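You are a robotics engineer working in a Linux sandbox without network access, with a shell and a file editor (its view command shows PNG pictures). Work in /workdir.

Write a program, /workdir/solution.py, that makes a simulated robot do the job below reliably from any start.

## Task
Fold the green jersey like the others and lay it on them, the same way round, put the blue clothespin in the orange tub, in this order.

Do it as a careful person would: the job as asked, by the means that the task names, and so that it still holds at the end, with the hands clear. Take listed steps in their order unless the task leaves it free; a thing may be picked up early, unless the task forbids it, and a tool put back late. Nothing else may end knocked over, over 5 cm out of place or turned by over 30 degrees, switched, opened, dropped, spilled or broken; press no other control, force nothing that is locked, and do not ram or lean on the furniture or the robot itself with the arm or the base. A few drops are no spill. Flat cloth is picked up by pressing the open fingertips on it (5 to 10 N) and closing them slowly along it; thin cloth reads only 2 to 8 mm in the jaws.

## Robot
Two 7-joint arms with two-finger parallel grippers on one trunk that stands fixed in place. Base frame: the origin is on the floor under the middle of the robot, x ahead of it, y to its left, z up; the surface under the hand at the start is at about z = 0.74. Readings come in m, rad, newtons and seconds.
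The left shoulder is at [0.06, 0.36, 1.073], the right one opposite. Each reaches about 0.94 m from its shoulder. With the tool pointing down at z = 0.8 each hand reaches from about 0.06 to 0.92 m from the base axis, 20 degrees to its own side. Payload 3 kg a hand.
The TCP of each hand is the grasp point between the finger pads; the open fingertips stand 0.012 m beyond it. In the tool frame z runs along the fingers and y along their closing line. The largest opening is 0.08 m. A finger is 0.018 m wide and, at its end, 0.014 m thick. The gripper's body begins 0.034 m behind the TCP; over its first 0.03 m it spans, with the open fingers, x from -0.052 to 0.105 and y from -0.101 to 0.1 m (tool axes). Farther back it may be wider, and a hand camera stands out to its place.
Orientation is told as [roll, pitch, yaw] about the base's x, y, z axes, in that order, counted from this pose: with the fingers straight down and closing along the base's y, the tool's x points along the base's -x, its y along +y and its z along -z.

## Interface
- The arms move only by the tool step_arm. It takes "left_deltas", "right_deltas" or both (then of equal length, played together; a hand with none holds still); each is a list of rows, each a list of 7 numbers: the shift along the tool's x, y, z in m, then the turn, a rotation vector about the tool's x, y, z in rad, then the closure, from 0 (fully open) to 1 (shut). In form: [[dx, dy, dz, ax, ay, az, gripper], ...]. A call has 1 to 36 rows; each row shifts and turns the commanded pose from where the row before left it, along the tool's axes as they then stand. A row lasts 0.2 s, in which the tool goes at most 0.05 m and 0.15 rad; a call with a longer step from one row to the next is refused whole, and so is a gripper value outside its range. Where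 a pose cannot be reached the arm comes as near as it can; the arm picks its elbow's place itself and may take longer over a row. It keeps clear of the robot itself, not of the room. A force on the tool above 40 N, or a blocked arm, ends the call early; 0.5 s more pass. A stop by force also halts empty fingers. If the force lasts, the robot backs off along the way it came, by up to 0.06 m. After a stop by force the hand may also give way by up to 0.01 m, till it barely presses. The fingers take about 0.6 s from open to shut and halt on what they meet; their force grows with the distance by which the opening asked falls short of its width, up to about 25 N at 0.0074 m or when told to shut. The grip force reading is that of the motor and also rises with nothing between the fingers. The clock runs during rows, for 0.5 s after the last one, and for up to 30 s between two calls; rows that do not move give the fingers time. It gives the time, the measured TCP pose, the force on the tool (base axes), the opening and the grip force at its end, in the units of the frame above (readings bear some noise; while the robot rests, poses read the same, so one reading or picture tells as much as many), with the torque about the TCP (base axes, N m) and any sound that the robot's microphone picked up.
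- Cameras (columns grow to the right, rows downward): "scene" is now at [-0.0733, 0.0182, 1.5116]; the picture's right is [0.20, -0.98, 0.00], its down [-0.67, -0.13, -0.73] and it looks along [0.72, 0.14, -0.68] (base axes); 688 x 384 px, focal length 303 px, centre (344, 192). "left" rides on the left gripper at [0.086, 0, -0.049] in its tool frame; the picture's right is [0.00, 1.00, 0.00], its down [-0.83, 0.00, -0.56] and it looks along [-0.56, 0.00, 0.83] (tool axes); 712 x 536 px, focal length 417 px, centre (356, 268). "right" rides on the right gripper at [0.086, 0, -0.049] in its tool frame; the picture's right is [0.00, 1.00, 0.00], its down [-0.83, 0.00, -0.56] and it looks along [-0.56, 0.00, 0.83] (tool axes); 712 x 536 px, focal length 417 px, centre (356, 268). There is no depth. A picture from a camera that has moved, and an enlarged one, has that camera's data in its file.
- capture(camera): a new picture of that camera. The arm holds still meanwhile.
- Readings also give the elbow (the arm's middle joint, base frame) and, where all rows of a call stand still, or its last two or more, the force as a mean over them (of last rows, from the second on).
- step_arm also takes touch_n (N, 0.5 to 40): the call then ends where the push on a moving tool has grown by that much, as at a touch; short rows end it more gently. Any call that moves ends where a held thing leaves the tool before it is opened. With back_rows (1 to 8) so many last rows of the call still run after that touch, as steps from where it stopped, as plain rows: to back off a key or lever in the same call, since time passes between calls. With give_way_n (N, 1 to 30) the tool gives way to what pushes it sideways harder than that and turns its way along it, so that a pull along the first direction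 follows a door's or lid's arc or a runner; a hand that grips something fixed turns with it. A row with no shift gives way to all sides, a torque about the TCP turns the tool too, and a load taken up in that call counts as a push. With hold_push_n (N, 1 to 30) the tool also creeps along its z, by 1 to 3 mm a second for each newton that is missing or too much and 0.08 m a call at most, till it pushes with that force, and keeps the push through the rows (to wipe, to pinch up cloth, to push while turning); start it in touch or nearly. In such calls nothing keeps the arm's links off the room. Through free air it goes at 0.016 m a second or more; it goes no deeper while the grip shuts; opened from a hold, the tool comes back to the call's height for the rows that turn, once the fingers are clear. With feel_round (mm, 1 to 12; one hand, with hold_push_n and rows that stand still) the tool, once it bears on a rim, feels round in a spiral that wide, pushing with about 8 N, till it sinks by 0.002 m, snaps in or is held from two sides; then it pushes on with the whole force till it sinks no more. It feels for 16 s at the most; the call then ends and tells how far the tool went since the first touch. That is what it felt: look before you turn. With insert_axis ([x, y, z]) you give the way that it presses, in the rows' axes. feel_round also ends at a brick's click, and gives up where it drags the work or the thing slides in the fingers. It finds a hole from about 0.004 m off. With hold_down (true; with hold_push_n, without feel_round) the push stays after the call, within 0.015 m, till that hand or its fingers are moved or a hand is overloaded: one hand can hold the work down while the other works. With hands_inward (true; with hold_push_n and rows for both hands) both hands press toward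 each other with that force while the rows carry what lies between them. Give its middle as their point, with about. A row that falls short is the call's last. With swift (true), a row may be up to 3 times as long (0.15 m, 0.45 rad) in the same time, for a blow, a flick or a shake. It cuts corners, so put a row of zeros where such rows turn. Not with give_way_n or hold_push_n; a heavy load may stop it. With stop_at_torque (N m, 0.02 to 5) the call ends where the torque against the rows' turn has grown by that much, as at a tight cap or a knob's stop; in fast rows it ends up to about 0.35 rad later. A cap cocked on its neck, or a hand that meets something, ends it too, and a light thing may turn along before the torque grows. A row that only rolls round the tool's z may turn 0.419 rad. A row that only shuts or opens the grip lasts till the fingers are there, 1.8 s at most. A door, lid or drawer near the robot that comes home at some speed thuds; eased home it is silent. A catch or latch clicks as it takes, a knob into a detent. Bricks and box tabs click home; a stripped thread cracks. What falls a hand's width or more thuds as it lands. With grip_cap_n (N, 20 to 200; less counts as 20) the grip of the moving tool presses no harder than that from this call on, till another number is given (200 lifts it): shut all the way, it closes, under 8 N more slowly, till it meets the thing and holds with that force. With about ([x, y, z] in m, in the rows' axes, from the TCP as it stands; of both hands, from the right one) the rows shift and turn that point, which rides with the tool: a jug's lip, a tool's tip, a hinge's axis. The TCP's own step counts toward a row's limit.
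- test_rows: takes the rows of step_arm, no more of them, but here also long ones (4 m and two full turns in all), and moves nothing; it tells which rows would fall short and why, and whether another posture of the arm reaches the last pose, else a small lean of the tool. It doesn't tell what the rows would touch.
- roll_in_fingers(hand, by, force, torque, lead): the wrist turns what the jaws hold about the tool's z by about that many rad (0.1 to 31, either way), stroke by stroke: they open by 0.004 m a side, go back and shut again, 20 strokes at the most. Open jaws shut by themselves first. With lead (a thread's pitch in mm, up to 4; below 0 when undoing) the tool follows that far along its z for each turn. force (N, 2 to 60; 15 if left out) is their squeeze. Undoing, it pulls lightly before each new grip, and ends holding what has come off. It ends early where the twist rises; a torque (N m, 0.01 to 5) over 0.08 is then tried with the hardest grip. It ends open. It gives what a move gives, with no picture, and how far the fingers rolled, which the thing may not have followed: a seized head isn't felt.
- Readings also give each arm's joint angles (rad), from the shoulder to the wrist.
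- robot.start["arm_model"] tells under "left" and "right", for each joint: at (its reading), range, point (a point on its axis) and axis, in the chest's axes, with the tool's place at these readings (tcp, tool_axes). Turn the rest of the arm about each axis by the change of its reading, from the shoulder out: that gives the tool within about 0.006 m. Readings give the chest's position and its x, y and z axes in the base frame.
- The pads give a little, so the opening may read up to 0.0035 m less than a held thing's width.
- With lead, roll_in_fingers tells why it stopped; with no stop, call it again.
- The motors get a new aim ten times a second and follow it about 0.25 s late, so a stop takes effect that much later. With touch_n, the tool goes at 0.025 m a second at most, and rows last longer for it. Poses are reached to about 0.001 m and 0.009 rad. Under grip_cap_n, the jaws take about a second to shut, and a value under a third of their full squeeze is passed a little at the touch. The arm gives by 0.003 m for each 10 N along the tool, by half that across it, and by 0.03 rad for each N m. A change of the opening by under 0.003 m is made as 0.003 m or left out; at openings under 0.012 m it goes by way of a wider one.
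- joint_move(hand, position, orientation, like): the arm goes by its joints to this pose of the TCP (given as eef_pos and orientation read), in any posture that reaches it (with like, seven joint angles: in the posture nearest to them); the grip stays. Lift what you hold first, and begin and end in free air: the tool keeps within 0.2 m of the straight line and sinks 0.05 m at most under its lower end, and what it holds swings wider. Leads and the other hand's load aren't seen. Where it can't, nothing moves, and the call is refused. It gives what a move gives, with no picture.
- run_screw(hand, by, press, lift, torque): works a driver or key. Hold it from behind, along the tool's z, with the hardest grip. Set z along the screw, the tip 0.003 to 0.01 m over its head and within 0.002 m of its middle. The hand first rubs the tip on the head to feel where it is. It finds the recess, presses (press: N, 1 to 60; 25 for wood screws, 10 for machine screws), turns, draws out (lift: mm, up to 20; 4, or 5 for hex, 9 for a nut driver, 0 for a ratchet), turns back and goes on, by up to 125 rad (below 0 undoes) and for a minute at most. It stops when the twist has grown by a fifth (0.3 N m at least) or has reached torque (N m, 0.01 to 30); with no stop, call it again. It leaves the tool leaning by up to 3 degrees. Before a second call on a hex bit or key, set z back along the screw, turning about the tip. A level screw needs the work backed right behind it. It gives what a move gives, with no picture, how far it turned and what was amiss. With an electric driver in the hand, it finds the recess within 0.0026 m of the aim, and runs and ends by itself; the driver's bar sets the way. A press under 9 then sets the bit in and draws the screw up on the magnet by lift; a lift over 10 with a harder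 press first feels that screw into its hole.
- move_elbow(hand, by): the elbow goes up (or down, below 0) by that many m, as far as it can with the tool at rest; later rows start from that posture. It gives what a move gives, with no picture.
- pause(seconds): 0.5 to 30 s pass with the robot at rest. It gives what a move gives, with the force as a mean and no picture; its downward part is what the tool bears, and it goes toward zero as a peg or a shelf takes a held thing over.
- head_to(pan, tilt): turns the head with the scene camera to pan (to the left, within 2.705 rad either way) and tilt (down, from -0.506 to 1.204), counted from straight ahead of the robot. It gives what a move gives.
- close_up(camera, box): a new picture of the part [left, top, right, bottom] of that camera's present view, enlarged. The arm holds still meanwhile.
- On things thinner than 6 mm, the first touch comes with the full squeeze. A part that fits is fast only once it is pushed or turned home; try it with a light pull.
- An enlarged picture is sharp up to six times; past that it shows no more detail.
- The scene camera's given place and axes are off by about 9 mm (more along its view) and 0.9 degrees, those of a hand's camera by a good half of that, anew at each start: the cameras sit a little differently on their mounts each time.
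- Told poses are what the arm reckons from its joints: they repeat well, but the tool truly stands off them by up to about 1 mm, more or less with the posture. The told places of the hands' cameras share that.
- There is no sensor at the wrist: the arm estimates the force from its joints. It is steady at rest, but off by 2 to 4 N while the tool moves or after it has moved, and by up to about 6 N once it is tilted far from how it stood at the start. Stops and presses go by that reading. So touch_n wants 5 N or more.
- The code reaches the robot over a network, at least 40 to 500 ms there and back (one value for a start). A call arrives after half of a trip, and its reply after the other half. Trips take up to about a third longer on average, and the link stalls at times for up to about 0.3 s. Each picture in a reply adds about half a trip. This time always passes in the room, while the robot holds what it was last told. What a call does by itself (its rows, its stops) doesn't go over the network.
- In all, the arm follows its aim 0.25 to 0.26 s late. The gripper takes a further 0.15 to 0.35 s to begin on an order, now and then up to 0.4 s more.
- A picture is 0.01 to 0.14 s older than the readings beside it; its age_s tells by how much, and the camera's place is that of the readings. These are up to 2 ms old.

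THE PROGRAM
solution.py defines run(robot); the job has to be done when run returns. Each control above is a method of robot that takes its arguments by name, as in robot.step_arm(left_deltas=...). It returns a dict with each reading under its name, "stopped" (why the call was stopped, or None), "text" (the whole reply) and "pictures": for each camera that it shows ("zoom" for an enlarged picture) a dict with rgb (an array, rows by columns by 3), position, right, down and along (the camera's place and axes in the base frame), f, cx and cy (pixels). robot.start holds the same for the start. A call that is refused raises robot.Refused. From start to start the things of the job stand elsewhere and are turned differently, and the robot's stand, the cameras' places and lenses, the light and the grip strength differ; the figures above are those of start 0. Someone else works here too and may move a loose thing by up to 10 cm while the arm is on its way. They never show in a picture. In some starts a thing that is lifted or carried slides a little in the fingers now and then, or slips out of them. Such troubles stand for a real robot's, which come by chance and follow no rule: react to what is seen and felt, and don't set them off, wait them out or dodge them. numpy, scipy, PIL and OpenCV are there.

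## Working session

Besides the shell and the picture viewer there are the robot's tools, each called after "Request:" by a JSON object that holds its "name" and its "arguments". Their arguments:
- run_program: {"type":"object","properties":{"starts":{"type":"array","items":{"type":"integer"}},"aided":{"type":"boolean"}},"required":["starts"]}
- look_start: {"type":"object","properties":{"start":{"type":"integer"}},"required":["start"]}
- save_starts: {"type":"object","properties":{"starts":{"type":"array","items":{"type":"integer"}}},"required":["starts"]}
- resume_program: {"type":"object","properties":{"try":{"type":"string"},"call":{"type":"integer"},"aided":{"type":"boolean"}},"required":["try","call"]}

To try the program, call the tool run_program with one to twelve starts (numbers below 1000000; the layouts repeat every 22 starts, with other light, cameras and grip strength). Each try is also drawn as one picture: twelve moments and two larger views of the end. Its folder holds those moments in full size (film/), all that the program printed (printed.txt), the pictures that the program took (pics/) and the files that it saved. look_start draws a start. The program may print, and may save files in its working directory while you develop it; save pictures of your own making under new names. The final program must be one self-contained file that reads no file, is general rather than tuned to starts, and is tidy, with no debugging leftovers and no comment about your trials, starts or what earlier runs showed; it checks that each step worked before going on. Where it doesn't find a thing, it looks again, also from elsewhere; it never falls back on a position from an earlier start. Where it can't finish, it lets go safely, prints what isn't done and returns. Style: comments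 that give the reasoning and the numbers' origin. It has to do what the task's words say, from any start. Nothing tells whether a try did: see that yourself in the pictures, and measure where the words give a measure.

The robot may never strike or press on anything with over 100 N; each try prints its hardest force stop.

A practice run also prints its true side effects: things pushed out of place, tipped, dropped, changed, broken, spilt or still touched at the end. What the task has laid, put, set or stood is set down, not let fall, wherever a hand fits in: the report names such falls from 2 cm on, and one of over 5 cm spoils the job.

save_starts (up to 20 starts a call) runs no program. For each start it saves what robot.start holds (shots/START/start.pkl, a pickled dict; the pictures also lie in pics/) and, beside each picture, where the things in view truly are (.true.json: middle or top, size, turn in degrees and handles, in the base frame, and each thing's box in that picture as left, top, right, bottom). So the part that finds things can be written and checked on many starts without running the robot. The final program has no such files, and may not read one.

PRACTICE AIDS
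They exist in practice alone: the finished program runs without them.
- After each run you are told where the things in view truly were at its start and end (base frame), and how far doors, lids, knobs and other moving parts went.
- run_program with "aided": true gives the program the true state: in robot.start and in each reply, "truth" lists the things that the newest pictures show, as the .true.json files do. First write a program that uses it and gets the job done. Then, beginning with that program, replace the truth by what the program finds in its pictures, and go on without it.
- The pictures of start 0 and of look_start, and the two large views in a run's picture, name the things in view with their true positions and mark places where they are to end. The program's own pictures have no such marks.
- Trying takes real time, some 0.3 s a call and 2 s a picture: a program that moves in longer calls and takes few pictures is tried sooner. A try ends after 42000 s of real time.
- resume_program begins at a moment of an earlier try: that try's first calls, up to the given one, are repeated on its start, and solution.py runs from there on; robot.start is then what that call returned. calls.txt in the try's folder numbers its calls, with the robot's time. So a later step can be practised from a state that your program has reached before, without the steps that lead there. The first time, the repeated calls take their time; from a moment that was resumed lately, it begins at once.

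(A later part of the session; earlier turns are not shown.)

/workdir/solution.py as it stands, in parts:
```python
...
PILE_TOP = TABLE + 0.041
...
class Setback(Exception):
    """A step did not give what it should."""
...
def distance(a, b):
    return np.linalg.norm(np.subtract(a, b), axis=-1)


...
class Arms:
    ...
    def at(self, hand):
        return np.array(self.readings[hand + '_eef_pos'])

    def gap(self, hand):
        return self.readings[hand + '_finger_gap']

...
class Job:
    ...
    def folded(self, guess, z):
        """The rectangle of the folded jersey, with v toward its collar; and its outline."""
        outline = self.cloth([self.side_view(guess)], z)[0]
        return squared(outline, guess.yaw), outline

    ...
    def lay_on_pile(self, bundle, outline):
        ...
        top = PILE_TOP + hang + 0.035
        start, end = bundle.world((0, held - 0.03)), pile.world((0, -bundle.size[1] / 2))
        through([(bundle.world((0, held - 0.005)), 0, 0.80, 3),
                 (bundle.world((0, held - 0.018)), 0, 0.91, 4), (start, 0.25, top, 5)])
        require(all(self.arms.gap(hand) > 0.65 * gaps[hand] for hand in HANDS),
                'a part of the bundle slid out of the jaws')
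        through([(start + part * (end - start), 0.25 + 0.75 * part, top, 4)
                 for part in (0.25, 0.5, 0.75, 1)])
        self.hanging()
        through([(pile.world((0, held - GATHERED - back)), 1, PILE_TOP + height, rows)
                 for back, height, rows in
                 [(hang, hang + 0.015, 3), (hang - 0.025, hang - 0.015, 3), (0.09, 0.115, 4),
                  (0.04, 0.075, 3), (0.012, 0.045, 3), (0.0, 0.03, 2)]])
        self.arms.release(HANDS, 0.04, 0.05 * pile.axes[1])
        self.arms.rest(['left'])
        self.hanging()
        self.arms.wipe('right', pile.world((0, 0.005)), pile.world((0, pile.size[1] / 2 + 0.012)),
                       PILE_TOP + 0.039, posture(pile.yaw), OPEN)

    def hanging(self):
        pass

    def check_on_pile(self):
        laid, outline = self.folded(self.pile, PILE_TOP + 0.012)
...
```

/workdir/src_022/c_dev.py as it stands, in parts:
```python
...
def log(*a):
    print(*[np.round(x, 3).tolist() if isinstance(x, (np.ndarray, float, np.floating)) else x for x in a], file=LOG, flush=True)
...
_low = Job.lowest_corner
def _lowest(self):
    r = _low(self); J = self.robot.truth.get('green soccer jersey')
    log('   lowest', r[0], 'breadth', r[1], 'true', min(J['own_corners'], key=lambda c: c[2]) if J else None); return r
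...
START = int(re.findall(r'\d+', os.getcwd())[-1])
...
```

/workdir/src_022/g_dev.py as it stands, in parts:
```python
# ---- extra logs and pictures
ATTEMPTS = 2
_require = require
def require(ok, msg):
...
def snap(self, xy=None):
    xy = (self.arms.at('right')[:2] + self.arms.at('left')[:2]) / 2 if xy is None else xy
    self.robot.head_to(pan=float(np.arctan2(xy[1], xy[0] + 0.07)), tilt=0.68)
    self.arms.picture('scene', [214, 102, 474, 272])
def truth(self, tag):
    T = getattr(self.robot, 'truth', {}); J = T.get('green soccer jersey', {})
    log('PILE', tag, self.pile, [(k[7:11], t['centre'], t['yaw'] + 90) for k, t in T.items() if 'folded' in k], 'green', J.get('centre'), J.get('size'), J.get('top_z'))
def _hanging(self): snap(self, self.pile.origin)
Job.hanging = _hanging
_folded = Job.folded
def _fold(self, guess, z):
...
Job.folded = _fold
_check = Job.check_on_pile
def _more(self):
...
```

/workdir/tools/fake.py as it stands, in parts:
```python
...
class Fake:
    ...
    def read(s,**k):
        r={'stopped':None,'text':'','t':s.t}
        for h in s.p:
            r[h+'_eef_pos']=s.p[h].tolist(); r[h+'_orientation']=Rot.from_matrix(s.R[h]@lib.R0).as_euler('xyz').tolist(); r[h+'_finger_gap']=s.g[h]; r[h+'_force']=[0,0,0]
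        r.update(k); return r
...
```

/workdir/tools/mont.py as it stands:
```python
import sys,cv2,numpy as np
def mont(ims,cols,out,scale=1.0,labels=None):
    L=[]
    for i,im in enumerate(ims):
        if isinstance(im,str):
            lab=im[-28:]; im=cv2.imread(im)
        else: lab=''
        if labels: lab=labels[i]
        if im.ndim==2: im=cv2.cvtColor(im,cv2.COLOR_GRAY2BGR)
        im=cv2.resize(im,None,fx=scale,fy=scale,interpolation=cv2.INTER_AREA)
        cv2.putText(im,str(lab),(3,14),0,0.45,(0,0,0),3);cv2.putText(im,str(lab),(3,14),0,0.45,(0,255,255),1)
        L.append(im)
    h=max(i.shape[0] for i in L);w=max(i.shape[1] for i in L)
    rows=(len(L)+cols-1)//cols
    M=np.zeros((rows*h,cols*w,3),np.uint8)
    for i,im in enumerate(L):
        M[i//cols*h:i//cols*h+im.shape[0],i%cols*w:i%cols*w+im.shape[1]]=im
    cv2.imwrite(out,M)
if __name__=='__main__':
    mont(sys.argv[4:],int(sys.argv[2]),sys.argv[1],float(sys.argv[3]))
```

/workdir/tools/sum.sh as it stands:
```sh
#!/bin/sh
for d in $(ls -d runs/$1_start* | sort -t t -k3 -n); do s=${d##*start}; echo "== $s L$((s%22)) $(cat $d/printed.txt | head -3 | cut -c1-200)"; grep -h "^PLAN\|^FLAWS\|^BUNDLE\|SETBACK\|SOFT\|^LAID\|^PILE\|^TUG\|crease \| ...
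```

```bash
cd /workdir && python3 - <<'EOF'
s=open('src/g_dev.py').read()
s=s[:s.index('_check = Job.check_on_pile')].replace('ATTEMPTS = 2\n','')
s=s.replace("""def _hanging(self): snap(self, self.pile.origin)
Job.hanging = _hanging
""","")
s+='''
_catch = Job.catch_corner
def _caught(self, upper, lower):
    r = _catch(self, upper, lower); J = self.robot.truth.get('green soccer jersey', {})
    log('CATCH', lower, r, 'gap', self.arms.gap(lower) * 1000, 'hem corners from lower/upper', [np.round(min(distance(c, self.arms.at(h)) for c in J.get('own_corners', [[0, 0, 0]])[:4]), 2) for h in (lower, upper)]); return r
Job.catch_corner = _caught
'''
open('src/g_dev.py','w').write(s)
s=open('src/c_dev.py').read()
s=s.replace("def _lowest(self):\n    r = _low(self);","def _lowest(self, *a):\n    r = _low(self, *a);")
open('src/c_dev.py','w').write(s)
open('src/i_force.py','w').write('''
FORCE = {10: 'check_fold', 18: 'lay_on_pile', 0: 'take_diagonal', 6: 'take_diagonal', 2: 'spread', 8: 'spread', 5: 'strip', 16: 'check_fold', 19: 'lay_on_pile'}.get(START % 22)
class Enough(BaseException): pass
if FORCE:
    _forced = getattr(Job, FORCE)
    def _force(self, *a):
        r = _forced(self, *a)
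        if self.attempt == 1:
            if FORCE == 'lay_on_pile': self.folded(self.pile, PILE_TOP + 0.012)
            raise Setback('forced')
        return r
    setattr(Job, FORCE, _force)
    if FORCE in ('check_fold', 'lay_on_pile', 'strip'):
        _flat = Job.flat_jersey
        def _stop(self):
            r = _flat(self)
            if self.attempt > 1: raise Enough()
            return r
        Job.flat_jersey = _stop
ATTEMPTS = 4
_run2 = run
def run(robot):
    with suppress(Enough): _run2(robot)
''')
exec(open('/workdir/tools/ed.py').read())
s=open(B).read()
s=s.replace("        self.hanging()\n","").replace("    def hanging(self):\n        pass\n\n","")
open(B,'w').write(s)
EOF
sed -i 's/\^FLAWS\\|/^FLAWS\\|^CATCH\\|/' tools/sum.sh; ./make.sh c_dev.py g_dev.py i_force.py; python3 -m pyflakes solution.py 2>/dev/null | head
```

```text
1577 /workdir/solution.py
```

Request:
{"name": "run_program", "arguments": {"starts": [352,354,357,358,360,362,365,366,368,370,371,372], "aided": true}}

```text
start 352: the program ran to its end; ended at 382 s after 216 calls; force stops 0; side effects: none; picture: runs/023_start352/film.png
truly, at the start (base frame, m): green soccer jersey middle [0.737, 0.064, 0.766], its own corners (two of the hem, then the upper outer ends) [[0.693, 0.024, 0.746], [0.702, 0.076, 0.742], [0.757, 0.036, 0.741], [0.686, 0.201, 0.747]], the middle of its top edge [0.761, 0.114, 0.742], 20% lying open; blue clothespin middle [0.827, 0.355, 0.748], turned -49.0 degrees; pin tub top [0.6, 0.336, 0.744], turned -81.0 degrees; folded red soccer jersey middle [0.786, -0.261, 0.771], turned -69.0 degrees; orange tub middle [0.6, 0.336, 0.76], turned -81.0 degrees; yellow clothespin middle [0.623, 0.339, 0.752], turned -85.0 degrees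; folded blue soccer jersey middle [0.799, -0.26, 0.75], turned -72.0 degrees
truly, at the end (base frame, m): green soccer jersey middle [0.64, 0.078, 0.767], its own corners (two of the hem, then the upper outer ends) [[0.662, 0.017, 0.755], [0.657, -0.08, 0.742], [0.598, 0.072, 0.745], [0.68, 0.145, 0.742]], the middle of its top edge [0.633, 0.125, 0.747], 23% lying open; blue clothespin middle [0.828, 0.506, 0.748], turned -46.0 degrees; pin tub top [0.598, 0.337, 0.744], turned -81.0 degrees; orange tub middle [0.598, 0.337, 0.76], turned -81.0 degrees; yellow clothespin middle [0.627, 0.344, 0.752], turned -84.0 degrees
Attempt 1 at the fold: forced.
Attempt 2 at the fold: the jersey hangs too low.
Attempt 3 at the fold: the jersey hangs too low.
Attempt 4 at the fold: the hanging corner could not be caught.
Not done: fold the jersey and lay it on the pile (the jersey did not come out neat).
Not done: the jersey, and the clothespin, which comes after it.

start 354: the program ran to its end; ended at 470 s after 202 calls; force stops 0; side effects: none; picture: runs/023_start354/film.png
truly, at the start (base frame, m): green soccer jersey middle [0.737, -0.136, 0.766], its own corners (two of the hem, then the upper outer ends) [[0.693, -0.176, 0.746], [0.702, -0.124, 0.742], [0.757, -0.164, 0.741], [0.686, 0.001, 0.747]], the middle of its top edge [0.761, -0.086, 0.742], 20% lying open; blue clothespin middle [0.818, 0.231, 0.748], turned -79.0 degrees; pin tub top [0.678, 0.254, 0.744], turned -80.0 degrees; orange tub middle [0.678, 0.254, 0.76], turned -80.0 degrees; yellow clothespin middle [0.7, 0.258, 0.752], turned -84.0 degrees
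truly, at the end (base frame, m): green soccer jersey middle [0.775, -0.413, 0.794], its own corners (two of the hem, then the upper outer ends) [[0.877, -0.428, 0.786], [0.85, -0.473, 0.791], [0.802, -0.491, 0.793], [0.829, -0.394, 0.792]], the middle of its top edge [0.874, -0.442, 0.783], 28% lying open; blue clothespin middle [0.651, 0.247, 0.752], turned -83.0 degrees; pin tub top [0.663, 0.25, 0.744], turned -81.0 degrees
Attempt 1 at the fold: forced.

start 357: the program ran to its end; ended at 408 s after 231 calls; force stops 0; side effects: pin tub was pushed out of place; picture: runs/023_start357/film.png
truly, at the start (base frame, m): green soccer jersey middle [0.737, -0.136, 0.766], its own corners (two of the hem, then the upper outer ends) [[0.693, -0.176, 0.746], [0.702, -0.124, 0.742], [0.757, -0.164, 0.741], [0.686, 0.001, 0.747]], the middle of its top edge [0.761, -0.086, 0.742], 20% lying open; blue clothespin middle [0.736, 0.189, 0.748], turned -74.0 degrees; pin tub top [0.627, 0.229, 0.744], turned -83.0 degrees; orange tub middle [0.627, 0.229, 0.76], turned -83.0 degrees; yellow clothespin middle [0.65, 0.231, 0.752], turned -87.0 degrees; folded red soccer jersey middle [0.715, -0.478, 0.771], turned -60.0 degrees; folded blue soccer jersey middle [0.727, -0.479, 0.75], turned -63.0 degrees
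truly, at the end (base frame, m): green soccer jersey middle [0.649, 0.008, 0.765], its own corners (two of the hem, then the upper outer ends) [[0.726, -0.035, 0.807], [0.664, 0.209, 0.76], [0.615, -0.106, 0.741], [0.754, -0.125, 0.741]], the middle of its top edge [0.602, -0.074, 0.744], 26% lying open; blue clothespin middle [0.736, 0.376, 0.748], turned -73.0 degrees; orange tub middle [0.594, 0.407, 0.76], turned -83.0 degrees; folded red soccer jersey middle [0.715, -0.478, 0.771], turned -60.0 degrees
Attempt 1 at the fold: the second side fold is crooked.
Attempt 2 at the fold: the jersey is not where it should be.
Attempt 3 at the fold: the jersey is not where it should be.
Attempt 4 at the fold: the jersey is not where it should be.
Not done: fold the jersey and lay it on the pile (the jersey did not come out neat).
Not done: put the tub back (the jersey lies there).
Not done: the jersey, and the clothespin, which comes after it.

start 358: the program ran to its end; ended at 373 s after 227 calls; force stops 0; side effects: pin tub was pushed out of place; picture: runs/023_start358/film.png
truly, at the start (base frame, m): green soccer jersey middle [0.737, -0.236, 0.766], its own corners (two of the hem, then the upper outer ends) [[0.693, -0.276, 0.746], [0.702, -0.224, 0.742], [0.757, -0.264, 0.741], [0.686, -0.099, 0.747]], the middle of its top edge [0.761, -0.186, 0.742], 20% lying open; blue clothespin middle [0.803, 0.177, 0.748], turned -107.0 degrees; pin tub top [0.603, 0.146, 0.744], turned -65.0 degrees; orange tub middle [0.603, 0.146, 0.76], turned -65.0 degrees; yellow clothespin middle [0.624, 0.155, 0.752], turned -69.0 degrees
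truly, at the end (base frame, m): green soccer jersey middle [0.642, -0.036, 0.764], its own corners (two of the hem, then the upper outer ends) [[0.727, -0.121, 0.744], [0.67, -0.148, 0.742], [0.681, -0.133, 0.767], [0.63, 0.022, 0.776]], the middle of its top edge [0.686, -0.043, 0.809], 23% lying open; blue clothespin middle [0.8, 0.336, 0.748], turned -106.0 degrees; pin tub top [0.609, 0.33, 0.744], turned -65.0 degrees; orange tub middle [0.609, 0.33, 0.76], turned -65.0 degrees; yellow clothespin middle [0.63, 0.34, 0.752], turned -69.0 degrees
Attempt 1 at the fold: forced.
Attempt 2 at the fold: the jersey hangs too low.
Attempt 3 at the fold: the jersey hangs too low.
Attempt 4 at the fold: the jersey hangs too low.
Not done: fold the jersey and lay it on the pile (the jersey did not come out neat).
Not done: put the tub back (the jersey lies there).
Not done: the jersey, and the clothespin, which comes after it.

start 360: the program ran to its end; ended at 369 s after 195 calls; force stops 0; side effects: pin tub was pushed out of place; picture: runs/023_start360/film.png
truly, at the start (base frame, m): green soccer jersey middle [0.737, -0.236, 0.766], its own corners (two of the hem, then the upper outer ends) [[0.693, -0.276, 0.746], [0.702, -0.224, 0.742], [0.757, -0.264, 0.741], [0.686, -0.099, 0.747]], the middle of its top edge [0.761, -0.186, 0.742], 20% lying open; blue clothespin middle [0.744, 0.025, 0.748], turned -84.0 degrees; pin tub top [0.683, 0.16, 0.744], turned -59.0 degrees; orange tub middle [0.683, 0.16, 0.76], turned -59.0 degrees; yellow clothespin middle [0.702, 0.171, 0.752], turned -63.0 degrees; folded red soccer jersey middle [0.747, -0.633, 0.771], turned -70.0 degrees; folded blue soccer jersey middle [0.761, -0.631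, 0.75], turned -73.0 degrees
truly, at the end (base frame, m): green soccer jersey middle [0.654, -0.067, 0.757], its own corners (two of the hem, then the upper outer ends) [[0.742, -0.05, 0.747], [0.568, 0.116, 0.756], [0.554, -0.117, 0.771], [0.766, -0.124, 0.741]], the middle of its top edge [0.651, -0.156, 0.742], 36% lying open; blue clothespin middle [0.764, 0.329, 0.748], turned -86.0 degrees; pin tub top [0.608, 0.332, 0.744], turned -59.0 degrees; orange tub middle [0.608, 0.332, 0.76], turned -59.0 degrees; yellow clothespin middle [0.628, 0.344, 0.752], turned -63.0 degrees
Attempt 1 at the fold: forced.
Attempt 2 at the fold: the jersey is not where it should be.
Attempt 3 at the fold: the shoulder was not found.
Attempt 4 at the fold: the shoulder was not found.
Not done: fold the jersey and lay it on the pile (the jersey did not come out neat).
Not done: put the tub back (the jersey lies there).
Not done: the jersey, and the clothespin, which comes after it.

start 362: the program ran to its end; ended at 539 s after 240 calls; force stops 0; side effects: pin tub was pushed out of place; picture: runs/023_start362/film.png
truly, at the start (base frame, m): green soccer jersey middle [0.737, -0.236, 0.766], its own corners (two of the hem, then the upper outer ends) [[0.693, -0.276, 0.746], [0.702, -0.224, 0.742], [0.757, -0.264, 0.741], [0.686, -0.099, 0.747]], the middle of its top edge [0.761, -0.186, 0.742], 20% lying open; blue clothespin middle [0.802, 0.174, 0.748], turned -86.0 degrees; pin tub top [0.663, 0.102, 0.744], turned -93.0 degrees; orange tub middle [0.663, 0.102, 0.76], turned -93.0 degrees; yellow clothespin middle [0.686, 0.101, 0.752], turned -97.0 degrees
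truly, at the end (base frame, m): green soccer jersey middle [0.672, -0.055, 0.761], its own corners (two of the hem, then the upper outer ends) [[0.535, 0.136, 0.753], [0.642, -0.051, 0.789], [0.787, -0.146, 0.744], [0.737, -0.087, 0.741]], the middle of its top edge [0.677, -0.181, 0.747], 26% lying open; blue clothespin middle [0.805, 0.324, 0.748], turned -85.0 degrees; pin tub top [0.585, 0.326, 0.744], turned -92.0 degrees; orange tub middle [0.585, 0.326, 0.76], turned -92.0 degrees; yellow clothespin middle [0.609, 0.325, 0.752], turned -96.0 degrees
Attempt 1 at the fold: forced.
Attempt 2 at the fold: the shoulder was not found.
Attempt 3 at the fold: the shoulder was not found.
Attempt 4 at the fold: the shoulder was not found.
Not done: fold the jersey and lay it on the pile (the jersey did not come out neat).
Not done: put the tub back (the jersey lies there).
Not done: the jersey, and the clothespin, which comes after it.

start 365: the program ran to its end; ended at 526 s after 204 calls; force stops 0; side effects: none; picture: runs/023_start365/film.png
truly, at the start (base frame, m): green soccer jersey middle [0.737, -0.436, 0.766], its own corners (two of the hem, then the upper outer ends) [[0.693, -0.476, 0.746], [0.702, -0.424, 0.742], [0.757, -0.464, 0.741], [0.686, -0.299, 0.747]], the middle of its top edge [0.761, -0.386, 0.742], 20% lying open; blue clothespin middle [0.722, -0.023, 0.748], turned -95.0 degrees; pin tub top [0.66, -0.169, 0.744], turned -82.0 degrees; orange tub middle [0.66, -0.169, 0.76], turned -82.0 degrees; yellow clothespin middle [0.683, -0.165, 0.752], turned -86.0 degrees
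truly, at the end (base frame, m): green soccer jersey middle [0.829, -0.729, 0.794], its own corners (two of the hem, then the upper outer ends) [[0.962, -0.71, 0.787], [0.914, -0.832, 0.792], [0.82, -0.707, 0.794], [0.824, -0.776, 0.792]], the middle of its top edge [0.933, -0.765, 0.79], 27% lying open; blue clothespin middle [0.659, -0.173, 0.752], turned 98.0 degrees; pin tub top [0.667, -0.174, 0.744], turned -82.0 degrees
Not done: put the pile back (the pile did not go back to its place).

start 366: the program ran to its end; ended at 587 s after 294 calls; force stops 0; side effects: pin tub was pushed out of place; picture: runs/023_start366/film.png
truly, at the start (base frame, m): green soccer jersey middle [0.787, -0.186, 0.766], its own corners (two of the hem, then the upper outer ends) [[0.743, -0.226, 0.746], [0.752, -0.174, 0.742], [0.807, -0.214, 0.741], [0.736, -0.049, 0.747]], the middle of its top edge [0.811, -0.136, 0.742], 20% lying open; blue clothespin middle [0.828, 0.182, 0.748], turned -117.0 degrees; pin tub top [0.688, 0.09, 0.744], turned -125.0 degrees; orange tub middle [0.688, 0.09, 0.76], turned -125.0 degrees; yellow clothespin middle [0.706, 0.077, 0.752], turned -129.0 degrees
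truly, at the end (base frame, m): green soccer jersey middle [0.708, 0.045, 0.761], its own corners (two of the hem, then the upper outer ends) [[0.788, -0.124, 0.744], [0.79, -0.033, 0.747], [0.711, 0.204, 0.78], [0.727, -0.047, 0.755]], the middle of its top edge [0.697, 0.151, 0.771], 27% lying open; blue clothespin middle [0.831, 0.375, 0.748], turned -117.0 degrees; pin tub top [0.659, 0.377, 0.744], turned -124.0 degrees; orange tub middle [0.659, 0.377, 0.76], turned -124.0 degrees; yellow clothespin middle [0.677, 0.364, 0.752], turned -128.0 degrees
Attempt 1 at the fold: the left hand fell short of its aim.
Attempt 2 at the fold: the right hand fell short of its aim.
Attempt 3 at the fold: the jersey hangs too low.
Attempt 4 at the fold: the shoulder was not found.
Not done: fold the jersey and lay it on the pile (the jersey did not come out neat).
Not done: put the tub back (the jersey lies there).
Not done: the jersey, and the clothespin, which comes after it.

start 368: the program ran to its end; ended at 313 s after 161 calls; force stops 0; side effects: pin tub was pushed out of place; picture: runs/023_start368/film.png
truly, at the start (base frame, m): green soccer jersey middle [0.737, -0.136, 0.766], its own corners (two of the hem, then the upper outer ends) [[0.693, -0.176, 0.746], [0.702, -0.124, 0.742], [0.757, -0.164, 0.741], [0.686, 0.001, 0.747]], the middle of its top edge [0.761, -0.086, 0.742], 20% lying open; blue clothespin middle [0.808, 0.142, 0.748], turned -93.0 degrees; pin tub top [0.624, 0.17, 0.744], turned -124.0 degrees; orange tub middle [0.624, 0.17, 0.76], turned -124.0 degrees; yellow clothespin middle [0.643, 0.157, 0.752], turned -128.0 degrees
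truly, at the end (base frame, m): green soccer jersey middle [0.693, 0.002, 0.742], its own corners (two of the hem, then the upper outer ends) [[0.533, -0.249, 0.742], [0.85, -0.252, 0.745], [0.77, 0.121, 0.742], [0.486, 0.132, 0.674]], the middle of its top edge [0.709, 0.215, 0.742], 86% lying open; blue clothespin middle [0.804, 0.369, 0.748], turned -91.0 degrees; pin tub top [0.612, 0.417, 0.744], turned -124.0 degrees; yellow clothespin middle [0.631, 0.404, 0.752], turned -129.0 degrees; orange tub middle [0.612, 0.417, 0.76], turned -124.0 degrees; folded red soccer jersey middle [0.75, -0.483, 0.771], turned -106.0 degrees; folded blue soccer jersey middle [0.757, -0.495, 0.75], turned -109.0 degrees
Attempt 1 at the fold: forced.

start 370: the program ran to its end; ended at 621 s after 299 calls; force stops 0; side effects: pin tub was pushed out of place; picture: runs/023_start370/film.png
truly, at the start (base frame, m): green soccer jersey middle [0.737, -0.236, 0.766], its own corners (two of the hem, then the upper outer ends) [[0.693, -0.276, 0.746], [0.702, -0.224, 0.742], [0.757, -0.264, 0.741], [0.686, -0.099, 0.747]], the middle of its top edge [0.761, -0.186, 0.742], 20% lying open; blue clothespin middle [0.765, 0.176, 0.748], turned -65.0 degrees; pin tub top [0.618, 0.143, 0.744], turned -82.0 degrees; orange tub middle [0.618, 0.143, 0.76], turned -82.0 degrees; yellow clothespin middle [0.641, 0.146, 0.752], turned -86.0 degrees; folded red soccer jersey middle [0.692, -0.54, 0.771], turned -74.0 degrees; folded blue soccer jersey middle [0.706, -0.538, 0.75], turned -76.0 degrees
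truly, at the end (base frame, m): green soccer jersey middle [0.679, -0.052, 0.763], its own corners (two of the hem, then the upper outer ends) [[0.673, 0.147, 0.745], [0.724, -0.126, 0.782], [0.788, -0.21, 0.742], [0.623, -0.118, 0.786]], the middle of its top edge [0.657, -0.15, 0.742], 26% lying open; blue clothespin middle [0.76, 0.324, 0.748], turned -64.0 degrees; pin tub top [0.597, 0.327, 0.744], turned -82.0 degrees; orange tub middle [0.597, 0.327, 0.76], turned -82.0 degrees; yellow clothespin middle [0.622, 0.33, 0.752], turned -86.0 degrees; folded red soccer jersey middle [0.691, -0.536, 0.771], turned -74.0 degrees
Attempt 1 at the fold: forced.
Attempt 2 at the fold: the shoulder was not found.
Attempt 3 at the fold: the shoulder was not found.
Attempt 4 at the fold: the shoulder was not found.
Not done: fold the jersey and lay it on the pile (the jersey did not come out neat).
Not done: put the tub back (the jersey lies there).
Not done: the jersey, and the clothespin, which comes after it.

start 371: the program ran to its end; ended at 561 s after 262 calls; force stops 0; side effects: none; picture: runs/023_start371/film.png
truly, at the start (base frame, m): green soccer jersey middle [0.737, -0.036, 0.766], its own corners (two of the hem, then the upper outer ends) [[0.693, -0.076, 0.746], [0.702, -0.024, 0.742], [0.757, -0.064, 0.741], [0.686, 0.101, 0.747]], the middle of its top edge [0.761, 0.014, 0.742], 20% lying open; blue clothespin middle [0.73, 0.297, 0.748], turned -71.0 degrees; pin tub top [0.608, 0.3, 0.744], turned -112.0 degrees; orange tub middle [0.608, 0.3, 0.76], turned -112.0 degrees; yellow clothespin middle [0.629, 0.291, 0.752], turned -116.0 degrees
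truly, at the end (base frame, m): green soccer jersey middle [0.661, -0.02, 0.762], its own corners (two of the hem, then the upper outer ends) [[0.663, 0.025, 0.788], [0.654, -0.053, 0.773], [0.706, -0.099, 0.741], [0.657, -0.06, 0.759]], the middle of its top edge [0.623, -0.151, 0.742], 25% lying open; blue clothespin middle [0.745, 0.375, 0.748], turned -71.0 degrees; pin tub top [0.609, 0.299, 0.744], turned -112.0 degrees; orange tub middle [0.609, 0.299, 0.76], turned -112.0 degrees; yellow clothespin middle [0.633, 0.289, 0.752], turned -116.0 degrees
Attempt 1 at the fold: a move was stopped: stopped in row 5 (left hand): the held thing left the tool; the commanded pose is now the measured one.
Attempt 2 at the fold: the jersey hangs too low.
Attempt 3 at the fold: the jersey hangs too low.
Attempt 4 at the fold: the jersey hangs too low.
Not done: fold the jersey and lay it on the pile (the jersey did not come out neat).
Not done: the jersey, and the clothespin, which comes after it.

start 372: the program ran to its end; ended at 528 s after 283 calls; force stops 0; side effects: pin tub was pushed out of place; picture: runs/023_start372/film.png
truly, at the start (base frame, m): green soccer jersey middle [0.787, -0.286, 0.766], its own corners (two of the hem, then the upper outer ends) [[0.743, -0.326, 0.746], [0.752, -0.274, 0.742], [0.807, -0.314, 0.741], [0.736, -0.149, 0.747]], the middle of its top edge [0.811, -0.236, 0.742], 20% lying open; blue clothespin middle [0.799, 0.132, 0.748], turned -46.0 degrees; pin tub top [0.674, 0.028, 0.744], turned -70.0 degrees; orange tub middle [0.674, 0.028, 0.76], turned -70.0 degrees; yellow clothespin middle [0.696, 0.035, 0.752], turned -74.0 degrees
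truly, at the end (base frame, m): green soccer jersey middle [0.731, -0.133, 0.761], its own corners (two of the hem, then the upper outer ends) [[0.685, -0.133, 0.757], [0.646, 0.06, 0.742], [0.726, -0.089, 0.741], [0.754, -0.184, 0.741]], the middle of its top edge [0.778, -0.282, 0.742], 27% lying open; blue clothespin middle [0.808, 0.256, 0.748], turned -44.0 degrees; pin tub top [0.661, 0.254, 0.744], turned -71.0 degrees
Attempt 1 at the fold: the right hand fell short of its aim.
Attempt 2 at the fold: the jersey hangs too low.
Attempt 3 at the fold: the jersey hangs too low.
Attempt 4 at the fold: the jersey hangs too low.
Not done: fold the jersey and lay it on the pile (the jersey did not come out neat).
Not done: put the tub back (the jersey lies there).
Not done: the jersey, and the clothespin, which comes after it.
```

```bash
cd /workdir; for s in 366 372 371 357 365; do echo "=== $s"; grep -h "^FLAWS\|^CATCH\|^BUNDLE\|SETBACK\|^LAID\|!! [^N]\|out of reach" runs/023_start$s/log.txt | grep -v "force on the tool changed" | sed 's/F\[[^]]*\]//g; s/q\[[^]]*\]//g; s/np.float64//g; s/hem corners from//' | cut -c1-330 | head -14; done
```

```text
=== 366
CATCH right 0.521 gap 2.2  lower/upper [(0.02), (0.02)]
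FLAWS the first side fold is crooked [0.012, 0.006, 0.006]
FLAWS the second side fold is crooked [0.008, 0.0, 0.002, 0.01, 0.008]
BUNDLE F(0.683,0.034 -90.0 0.211x0.236) [0.203, 0.228] out 0.005 corner 0.01
#110 take_bundle/pinch   real 5 t 265.5 | l n8 [0.7661, -0.0547, 0.8342]  gap 0.0654  | r n8 [0.6022, -0.051, 0.79]  gap 0.0638  !! None ['left hand out of reach, approached as far as the arm can: row 4 (row 4: the arm would meet the other arm; short by 0.044 m and 0.0 rad)']
SETBACK the left hand fell short of its aim
CATCH right 0.284 gap 2.5  lower/upper [(0.02), (0.1)]
#170 _caught/catch_corner   real 85 t 374.5 | l n19 [0.5956, 0.3272, 1.1956]  gap 0.0445  | r n19 [0.6522, -0.0913, 1.3298]  gap 0.0025  !! None ['right hand out of reach, approached as far as the arm can: row 7 (row 7: joint 1 at its end (1 is at the shoulder); short by 0.006 m and 0.035 rad)']
SETBACK the right hand fell short of its aim
#173 fold_and_lay/lay_aside   real 100 t 383.9 | r n31 [0.7107, -0.0162, 1.0069]  gap 0.0025  !! None ['right hand out of reach, approached as far as the arm can: row 21 (row 21: joint 1 at its end (1 is at the shoulder); short by 0.016 m and 0.017 rad)']
SETBACK the right hand fell short of its aim
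#174 fold_and_lay/let_go   real 19 t 384.9 | r n5 [0.7107, -0.0175, 1.0131]  gap 0.0025  !! None ['right hand out of reach, approached as far as the arm can: row 1 (row 1: joint 1 at its end (1 is at the shoulder); short by 0.004 m and 0.0 rad)']
SETBACK the right hand fell short of its aim
#176 let_go/release   real 45 t 388.2 | r n3 [0.7106, -0.0186, 1.0195]  gap 0.0449  !! None ['right hand out of reach, approached as far as the arm can: row 2 (row 2: joint 1 at its end (1 is at the shoulder); short by 0.024 m and 0.0 rad)']
=== 372
CATCH right 0.535 gap 2.3  lower/upper [(0.03), (0.01)]
FLAWS the first side fold is crooked [0.02, 0.018, -0.001]
FLAWS the second side fold is crooked [-0.01, 0.004, 0.006, 0.016, 0.02]
#93 fold_in_half/release   real 86 t 213.5 | r n5 [0.6314, -0.0714, 0.7945]  gap 0.0295  !! None ['right hand out of reach, approached as far as the arm can: row 5 (row 5: the arm would meet the other arm; short by 0.011 m and 0.0 rad)']
#94 fold_and_lay/fold_in_half   real 28 t 214.4 | r n3 [0.6313, -0.0739, 0.7946]  gap 0.0295  !! None ['right hand out of reach, approached as far as the arm can: row 1 (row 1: the arm would meet the other arm; short by 0.034 m and 0.105 rad)']
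SETBACK the right hand fell short of its aim
#98 fold_and_lay/lay_aside   real 195 t 228.1 | l n35 [0.7394, -0.2314, 1.3059]  gap 0.0072  !! None ['left hand out of reach, approached as far as the arm can: row 17 (row 17: the arm is stretched; short by 0.037 m and 0.122 rad)']
SETBACK the left hand fell short of its aim
#100 fold_and_lay/let_go   real 84 t 233.6 | l n3 [0.7393, -0.232, 0.8318]  gap 0.007  !! None ['left hand out of reach, approached as far as the arm can: row 1 (row 1: the arm is stretched; short by 0.006 m and 0.0 rad)']
SETBACK the left hand fell short of its aim
CATCH right 0.438 gap 2.3  lower/upper [(0.02), (0.11)]
SETBACK the jersey hangs too low
CATCH right 0.504 gap 2.5  lower/upper [(0.03), (0.01)]
SETBACK the jersey hangs too low
=== 371
CATCH right 0.521 gap 2.5  lower/upper [(0.03), (0.01)]
FLAWS the first side fold is crooked [-0.004, 0.02, 0.005]
FLAWS the second side fold is crooked [0.0, -0.008, 0.004, 0.004, 0.022]
#84 fold_in_half/through   real 89 t 214.8 | l n20 [0.7286, 0.2149, 0.8261]  gap 0.0  | r n20 [0.5505, 0.2098, 0.8254]  gap 0.0028  !! stopped in row 5 (left hand): the held thing left the tool; the commanded pose is now the measured one ['stopped in row 5 (left hand): the held thing left the tool; the commanded pose is now the 
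SETBACK a move was stopped: stopped in row 5 (left hand): the held thing left the tool; the commanded pose is now the measured one
CATCH right 0.489 gap 2.5  lower/upper [(0.03), (0.14)]
SETBACK the jersey hangs too low
#137 fold_and_lay/lay_aside   real 151 t 326.2 | r n31 [0.6626, 0.0213, 0.9373]  gap 0.0025  !! None ['right hand out of reach, approached as far as the arm can: row 23 (row 23: joint 1 at its end (1 is at the shoulder); short by 0.008 m and 0.0 rad)']
SETBACK the right hand fell short of its aim
#139 fold_and_lay/let_go   real 119 t 331.8 | r n3 [0.6622, 0.0209, 0.7905]  gap 0.0025  !! None ['right hand out of reach, approached as far as the arm can: row 3 (row 3: joint 1, 2 at its end (1 is at the shoulder); short by 0.035 m and 0.0 rad)']
SETBACK the right hand fell short of its aim
CATCH right 0.434 gap 5.6  lower/upper [(0.07), (0.02)]
SETBACK the jersey hangs too low
#195 fold_and_lay/lay_aside   real 87 t 432.6 | r n31 [0.6629, 0.0212, 0.9366]  gap 0.0056  !! None ['right hand out of reach, approached as far as the arm can: row 23 (row 23: joint 1 at its end (1 is at the shoulder); short by 0.009 m and 0.0 rad)']
=== 357
CATCH right 0.513 gap 2.4  lower/upper [(0.02), (0.02)]
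FLAWS the first side fold is crooked [-0.02, 0.014, 0.021]
FLAWS the second side fold is crooked [0.002, -0.028, -0.04, -0.028, 0.013]
SETBACK the second side fold is crooked
CATCH right 0.477 gap 2.7  lower/upper [(0.03), (0.15)]
CATCH left 0.494 gap 3.7  lower/upper [(0.03), (0.02)]
SETBACK the jersey is not where it should be
SETBACK the jersey is not where it should be
CATCH right 0.538 gap 2.4  lower/upper [(0.04), (0.01)]
CATCH left 0.496 gap 2.4  lower/upper [(0.02), (0.04)]
SETBACK the jersey is not where it should be
SETBACK the jersey is not where it should be
CATCH right 0.525 gap 2.7  lower/upper [(0.03), (0.02)]
CATCH left 0.501 gap 2.0  lower/upper [(0.07), (0.03)]
=== 365
CATCH right 0.515 gap 2.4  lower/upper [(0.03), (0.02)]
FLAWS the first side fold is crooked [-0.006, 0.017, 0.007]
FLAWS the second side fold is crooked [0.008, -0.014, -0.03, -0.018, 0.02]
BUNDLE F(0.617,0.046 -92.7 0.217x0.234) [0.202, 0.224] out 0.011 corner 0.015
LAID [-0.001, 0.001] 0.994 [0.216, 0.236] [0.2, 0.227] out 0.009 corner 0.014
LAID [-0.027, -0.008] 13.572 [0.214, 0.239] [0.2, 0.227] out 0.005 corner 0.018
LAID [-0.023, -0.004] 13.828 [0.215, 0.242] [0.2, 0.227] out 0.008 corner 0.024
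LAID [-0.017, -0.001] 12.111 [0.215, 0.244] [0.2, 0.227] out 0.008 corner 0.027
SETBACK the pile did not go back to its place
```

```bash
cd /workdir && for s in 352 354 358 360 362 368 370; do echo "=== $s"; grep -h "^FLAWS\|^CATCH\|^BUNDLE\|SETBACK\|^LAID\|!! [^N]\|out of reach" runs/023_start$s/log.txt | grep -v "force on the tool changed" | sed 's/F\[[^]]*\]//g; s/q\[[^]]*\]//g; s/np.float64//g; s/hem corners from//; s/FLAWS the//; s/side fold is crooked//; s/out of reach, approached as far as the arm can//' | cut -c1-230 | head -16; done; grep -h "lowest" runs/023_start352/log.txt | grep breadth | cut -c1-120
```

```text
=== 352
CATCH right 0.508 gap 2.2  lower/upper [(0.03), (0.01)]
SETBACK forced
CATCH right 0.443 gap 2.2  lower/upper [(0.03), (0.03)]
SETBACK the jersey hangs too low
CATCH right 0.407 gap 2.2  lower/upper [(0.02), (0.05)]
SETBACK the jersey hangs too low
#150 fold_and_lay/lay_aside   real 77 t 266.9 | r n31 [0.675, -0.0228, 1.3428]  gap 0.0021  !! None ['right hand : row 13 (row 13: joint 1 at its end (1 is at the shoulder); short by 0.014 m and 0.105 rad)']
SETBACK the right hand fell short of its aim
#151 fold_and_lay/let_go   real 21 t 267.9 | r n12 [0.6745, -0.024, 1.3447]  gap 0.0021  !! None ['right hand : row 1 (row 1: joint 1 at its end (1 is at the shoulder); short by 0.009 m and 0.0 rad)']
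SETBACK the right hand fell short of its aim
#153 let_go/release   real 47 t 271.3 | r n3 [0.6748, -0.0242, 1.3455]  gap 0.045  !! None ['right hand : row 2 (row 2: joint 1 at its end (1 is at the shoulder); short by 0.029 m and 0.0 rad)']
SETBACK the right hand fell short of its aim
SETBACK the hanging corner could not be caught
SETBACK the jersey did not come out neat
=== 354
CATCH right 0.519 gap 2.4  lower/upper [(0.02), (0.02)]
SETBACK forced
CATCH right 0.491 gap 2.4  lower/upper [(0.02), (0.19)]
CATCH left 0.553 gap 1.6  lower/upper [(0.01), (0.02)]
 first  [0.014, 0.016, -0.014]
 second  [-0.004, 0.016, 0.024, 0.016, 0.016]
BUNDLE F(0.639,0.038 -92.1 0.225x0.235) [0.204, 0.23] out 0.006 corner 0.017
LAID [-0.006, 0.006] -6.949 [0.225, 0.235] [0.204, 0.23] out 0.009 corner 0.024
LAID [-0.013, 0.0] -2.94 [0.226, 0.234] [0.204, 0.23] out 0.009 corner 0.025
=== 358
CATCH right 0.519 gap 2.4  lower/upper [(0.03), (0.02)]
SETBACK forced
CATCH right 0.472 gap 2.6  lower/upper [(0.03), (0.02)]
SETBACK the jersey hangs too low
CATCH right 0.49 gap 2.6  lower/upper [(0.03), (0.05)]
SETBACK the jersey hangs too low
#150 fold_and_lay/lay_aside   real 188 t 256.5 | r n32 [0.6463, 0.0328, 0.8868]  gap 0.0026  !! None ['right hand : row 27 (row 27: joint 1 at its end (1 is at the shoulder); short by 0.016 m and 0.0 rad)']
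SETBACK the right hand fell short of its aim
#152 fold_and_lay/let_go   real 103 t 260.6 | r n3 [0.646, 0.0321, 0.8022]  gap 0.0026  !! None ['right hand : row 2 (row 2: joint 1, 2 at its end (1 is at the shoulder); short by 0.012 m and 0.0 rad)']
SETBACK the right hand fell short of its aim
#163 take_tip/pinch   real 106 t 279.8 | l n3 [0.6409, 0.081, 0.7619]  gap 0.0139  !! stopped in row 2 (left hand): the held thing left the tool; the commanded pose is now the measured one ['stopped in row 2 (left hand): the held 
CATCH right 0.396 gap 3.4  lower/upper [(0.03), (0.05)]
SETBACK the jersey hangs too low
#215 fold_and_lay/lay_aside   real 155 t 351.1 | r n32 [0.646, 0.0324, 0.8854]  gap 0.003  !! None ['right hand : row 27 (row 27: joint 1 at its end (1 is at the shoulder); short by 0.013 m and 0.0 rad)']
SETBACK the right hand fell short of its aim
#217 fold_and_lay/let_go   real 96 t 356.1 | r n3 [0.6458, 0.0308, 0.7795]  gap 0.003  !! None ['right hand : row 3 (row 3: joint 1, 2 at its end (1 is at the shoulder); short by 0.024 m and 0.0 rad)']
=== 360
CATCH right 0.534 gap 2.5  lower/upper [(0.02), (0.01)]
SETBACK forced
CATCH right 0.479 gap 2.5  lower/upper [(0.02), (0.21)]
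CATCH left 0.495 gap 2.5  lower/upper [(0.04), (0.03)]
SETBACK the jersey is not where it should be
SETBACK the jersey is not where it should be
CATCH right 0.485 gap 4.7  lower/upper [(0.04), (0.03)]
CATCH left 0.483 gap 2.5  lower/upper [(0.02), (0.04)]
SETBACK the shoulder was not found
CATCH right 0.52 gap 2.5  lower/upper [(0.02), (0.03)]
CATCH left 0.528 gap 3.6  lower/upper [(0.02), (0.02)]
SETBACK the shoulder was not found
SETBACK the jersey did not come out neat
SETBACK the jersey lies there
=== 362
CATCH right 0.527 gap 2.9  lower/upper [(0.02), (0.02)]
 first  [-0.004, 0.018, -0.001]
 second  [0.014, 0.0, -0.002, -0.006, 0.02]
BUNDLE F(0.635,0.036 -93.4 0.225x0.234) [0.199, 0.226] out 0.007 corner 0.012
SETBACK forced
CATCH right 0.296 gap 2.5  lower/upper [(0.03), (0.19)]
CATCH left 0.513 gap 6.1  lower/upper [(0.03), (0.03)]
CATCH right 0.498 gap 3.3  lower/upper [(0.03), (0.03)]
SETBACK the shoulder was not found
CATCH right 0.517 gap 2.5  lower/upper [(0.03), (0.01)]
CATCH left 0.515 gap 1.9  lower/upper [(0.03), (0.03)]
SETBACK the shoulder was not found
CATCH right 0.524 gap 2.5  lower/upper [(0.02), (0.02)]
CATCH left 0.504 gap 2.5  lower/upper [(0.04), (0.02)]
SETBACK the shoulder was not found
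#228 fold_and_lay/lay_aside   real 107 t 516.5 | r n32 [0.6412, 0.0373, 0.8768]  gap 0.0025  !! None ['right hand : row 28 (row 28: joint 1 at its end (1 is at the shoulder); short by 0.028 m and 0.0 rad)']
=== 368
CATCH right 0.531 gap 2.3  lower/upper [(0.02), (0.02)]
 first  [-0.006, 0.015, 0.014]
 second  [0.012, 0.0, 0.0, -0.004, 0.017]
BUNDLE F(0.637,0.037 -89.3 0.231x0.233) [0.202, 0.227] out 0.011 corner 0.012
SETBACK forced
CATCH right 0.284 gap 2.5  lower/upper [(0.02), (0.17)]
CATCH left 0.525 gap 2.3  lower/upper [(0.02), (0.02)]
CATCH right 0.523 gap 2.3  lower/upper [(0.02), (0.02)]
=== 370
CATCH right 0.52 gap 2.3  lower/upper [(0.03), (0.02)]
 first  [-0.008, 0.015, 0.002]
 second  [0.008, -0.008, -0.004, 0.0, 0.015]
BUNDLE F(0.633,0.020 -90.0 0.227x0.236) [0.198, 0.225] out 0.008 corner 0.017
LAID [-0.002, -0.005] 4.211 [0.225, 0.236] [0.199, 0.226] out 0.013 corner 0.039
SETBACK forced
#127 fold_and_lay/lay_aside   real 233 t 301.3 | r n33 [0.6554, 0.0268, 0.9414]  gap 0.0052  !! None ['right hand : row 25 (row 25: joint 1 at its end (1 is at the shoulder); short by 0.01 m and 0.0 rad)']
SETBACK the right hand fell short of its aim
#129 fold_and_lay/let_go   real 177 t 306.4 | r n3 [0.6551, 0.0264, 0.7905]  gap 0.0052  !! None ['right hand : row 3 (row 3: joint 1, 2 at its end (1 is at the shoulder); short by 0.035 m and 0.0 rad)']
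SETBACK the right hand fell short of its aim
CATCH right 0.448 gap 3.9  lower/upper [(0.01), (0.12)]
CATCH left 0.497 gap 3.9  lower/upper [(0.07), (0.01)]
CATCH right 0.476 gap 3.9  lower/upper [(0.02), (0.06)]
SETBACK the shoulder was not found
CATCH right 0.504 gap 2.6  lower/upper [(0.03), (0.02)]
CATCH left 0.543 gap 2.6  lower/upper [(0.03), (0.03)]
   lowest [0.625, 0.022, 0.951] breadth 0.043 true [0.629, 0.021, 0.948]
   lowest [0.625, 0.017, 0.955] breadth 0.049 true [0.632, 0.016, 0.948]
   lowest [0.669, -0.041, 1.037] breadth 0.117 true [0.605, -0.044, 1.031]
   lowest [0.632, -0.001, 1.024] breadth 0.116 true [0.603, -0.005, 1.015]
   lowest [0.629, -0.003, 1.021] breadth 0.116 true [0.603, -0.006, 1.015]
   lowest [0.672, 0.014, 0.948] breadth 0.052 true [0.676, 0.055, 0.95]
   lowest [0.639, 0.031, 0.942] breadth 0.059 true [0.648, 0.045, 0.943]
   lowest [0.58, 0.027, 0.888] breadth 0.001 true [0.646, 0.045, 0.943]
   lowest [0.599, -0.045, 0.88] breadth 0.002 true [0.589, -0.043, 0.932]
   lowest [0.619, 0.051, 1.063] breadth 0.103 true [0.633, 0.07, 1.056]
   lowest [0.637, 0.067, 1.061] breadth 0.098 true [0.647, 0.084, 1.05]
   lowest [0.676, 0.07, 1.055] breadth 0.148 true [0.649, 0.082, 1.05]
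   lowest [0.622, -0.03, 0.931] breadth 0.05 true [0.627, -0.046, 0.927]
   lowest [0.631, -0.049, 0.924] breadth 0.129 true [0.636, -0.067, 0.921]
   lowest [0.63, -0.049, 0.898] breadth 0.067 true [0.637, -0.067, 0.92]
   lowest [0.642, -0.068, 0.888] breadth 0.002 true [0.647, -0.078, 0.909]
   lowest [0.585, -0.064, 0.838] breadth 0.001 true [0.648, -0.078, 0.909]
   lowest [0.65, -0.039, 1.058] breadth 0.075 true [0.651, -0.07, 1.065]
   lowest [0.645, -0.03, 1.047] breadth 0.065 true [0.618, -0.044, 1.054]
   lowest [0.64, -0.031, 1.048] breadth 0.073 true [0.618, -0.045, 1.054]
   lowest [0.619, 0.007, 1.032] breadth 0.052 true [0.595, -0.004, 1.042]
   lowest [0.621, 0.005, 1.032] breadth 0.059 true [0.595, -0.005, 1.042]
   lowest [0.62, 0.04, 1.026] breadth 0.05 true [0.596, 0.035, 1.036]
   lowest [0.618, 0.039, 1.026] breadth 0.048 true [0.596, 0.035, 1.035]
```

```bash
cd /workdir && python3 tools/mont.py view/a.png 6 0.85 $(for s in 354 357 360 362 366 368 370; do ls runs/023_start$s/top*_spread.png; done)
```

```text
(no output)
```

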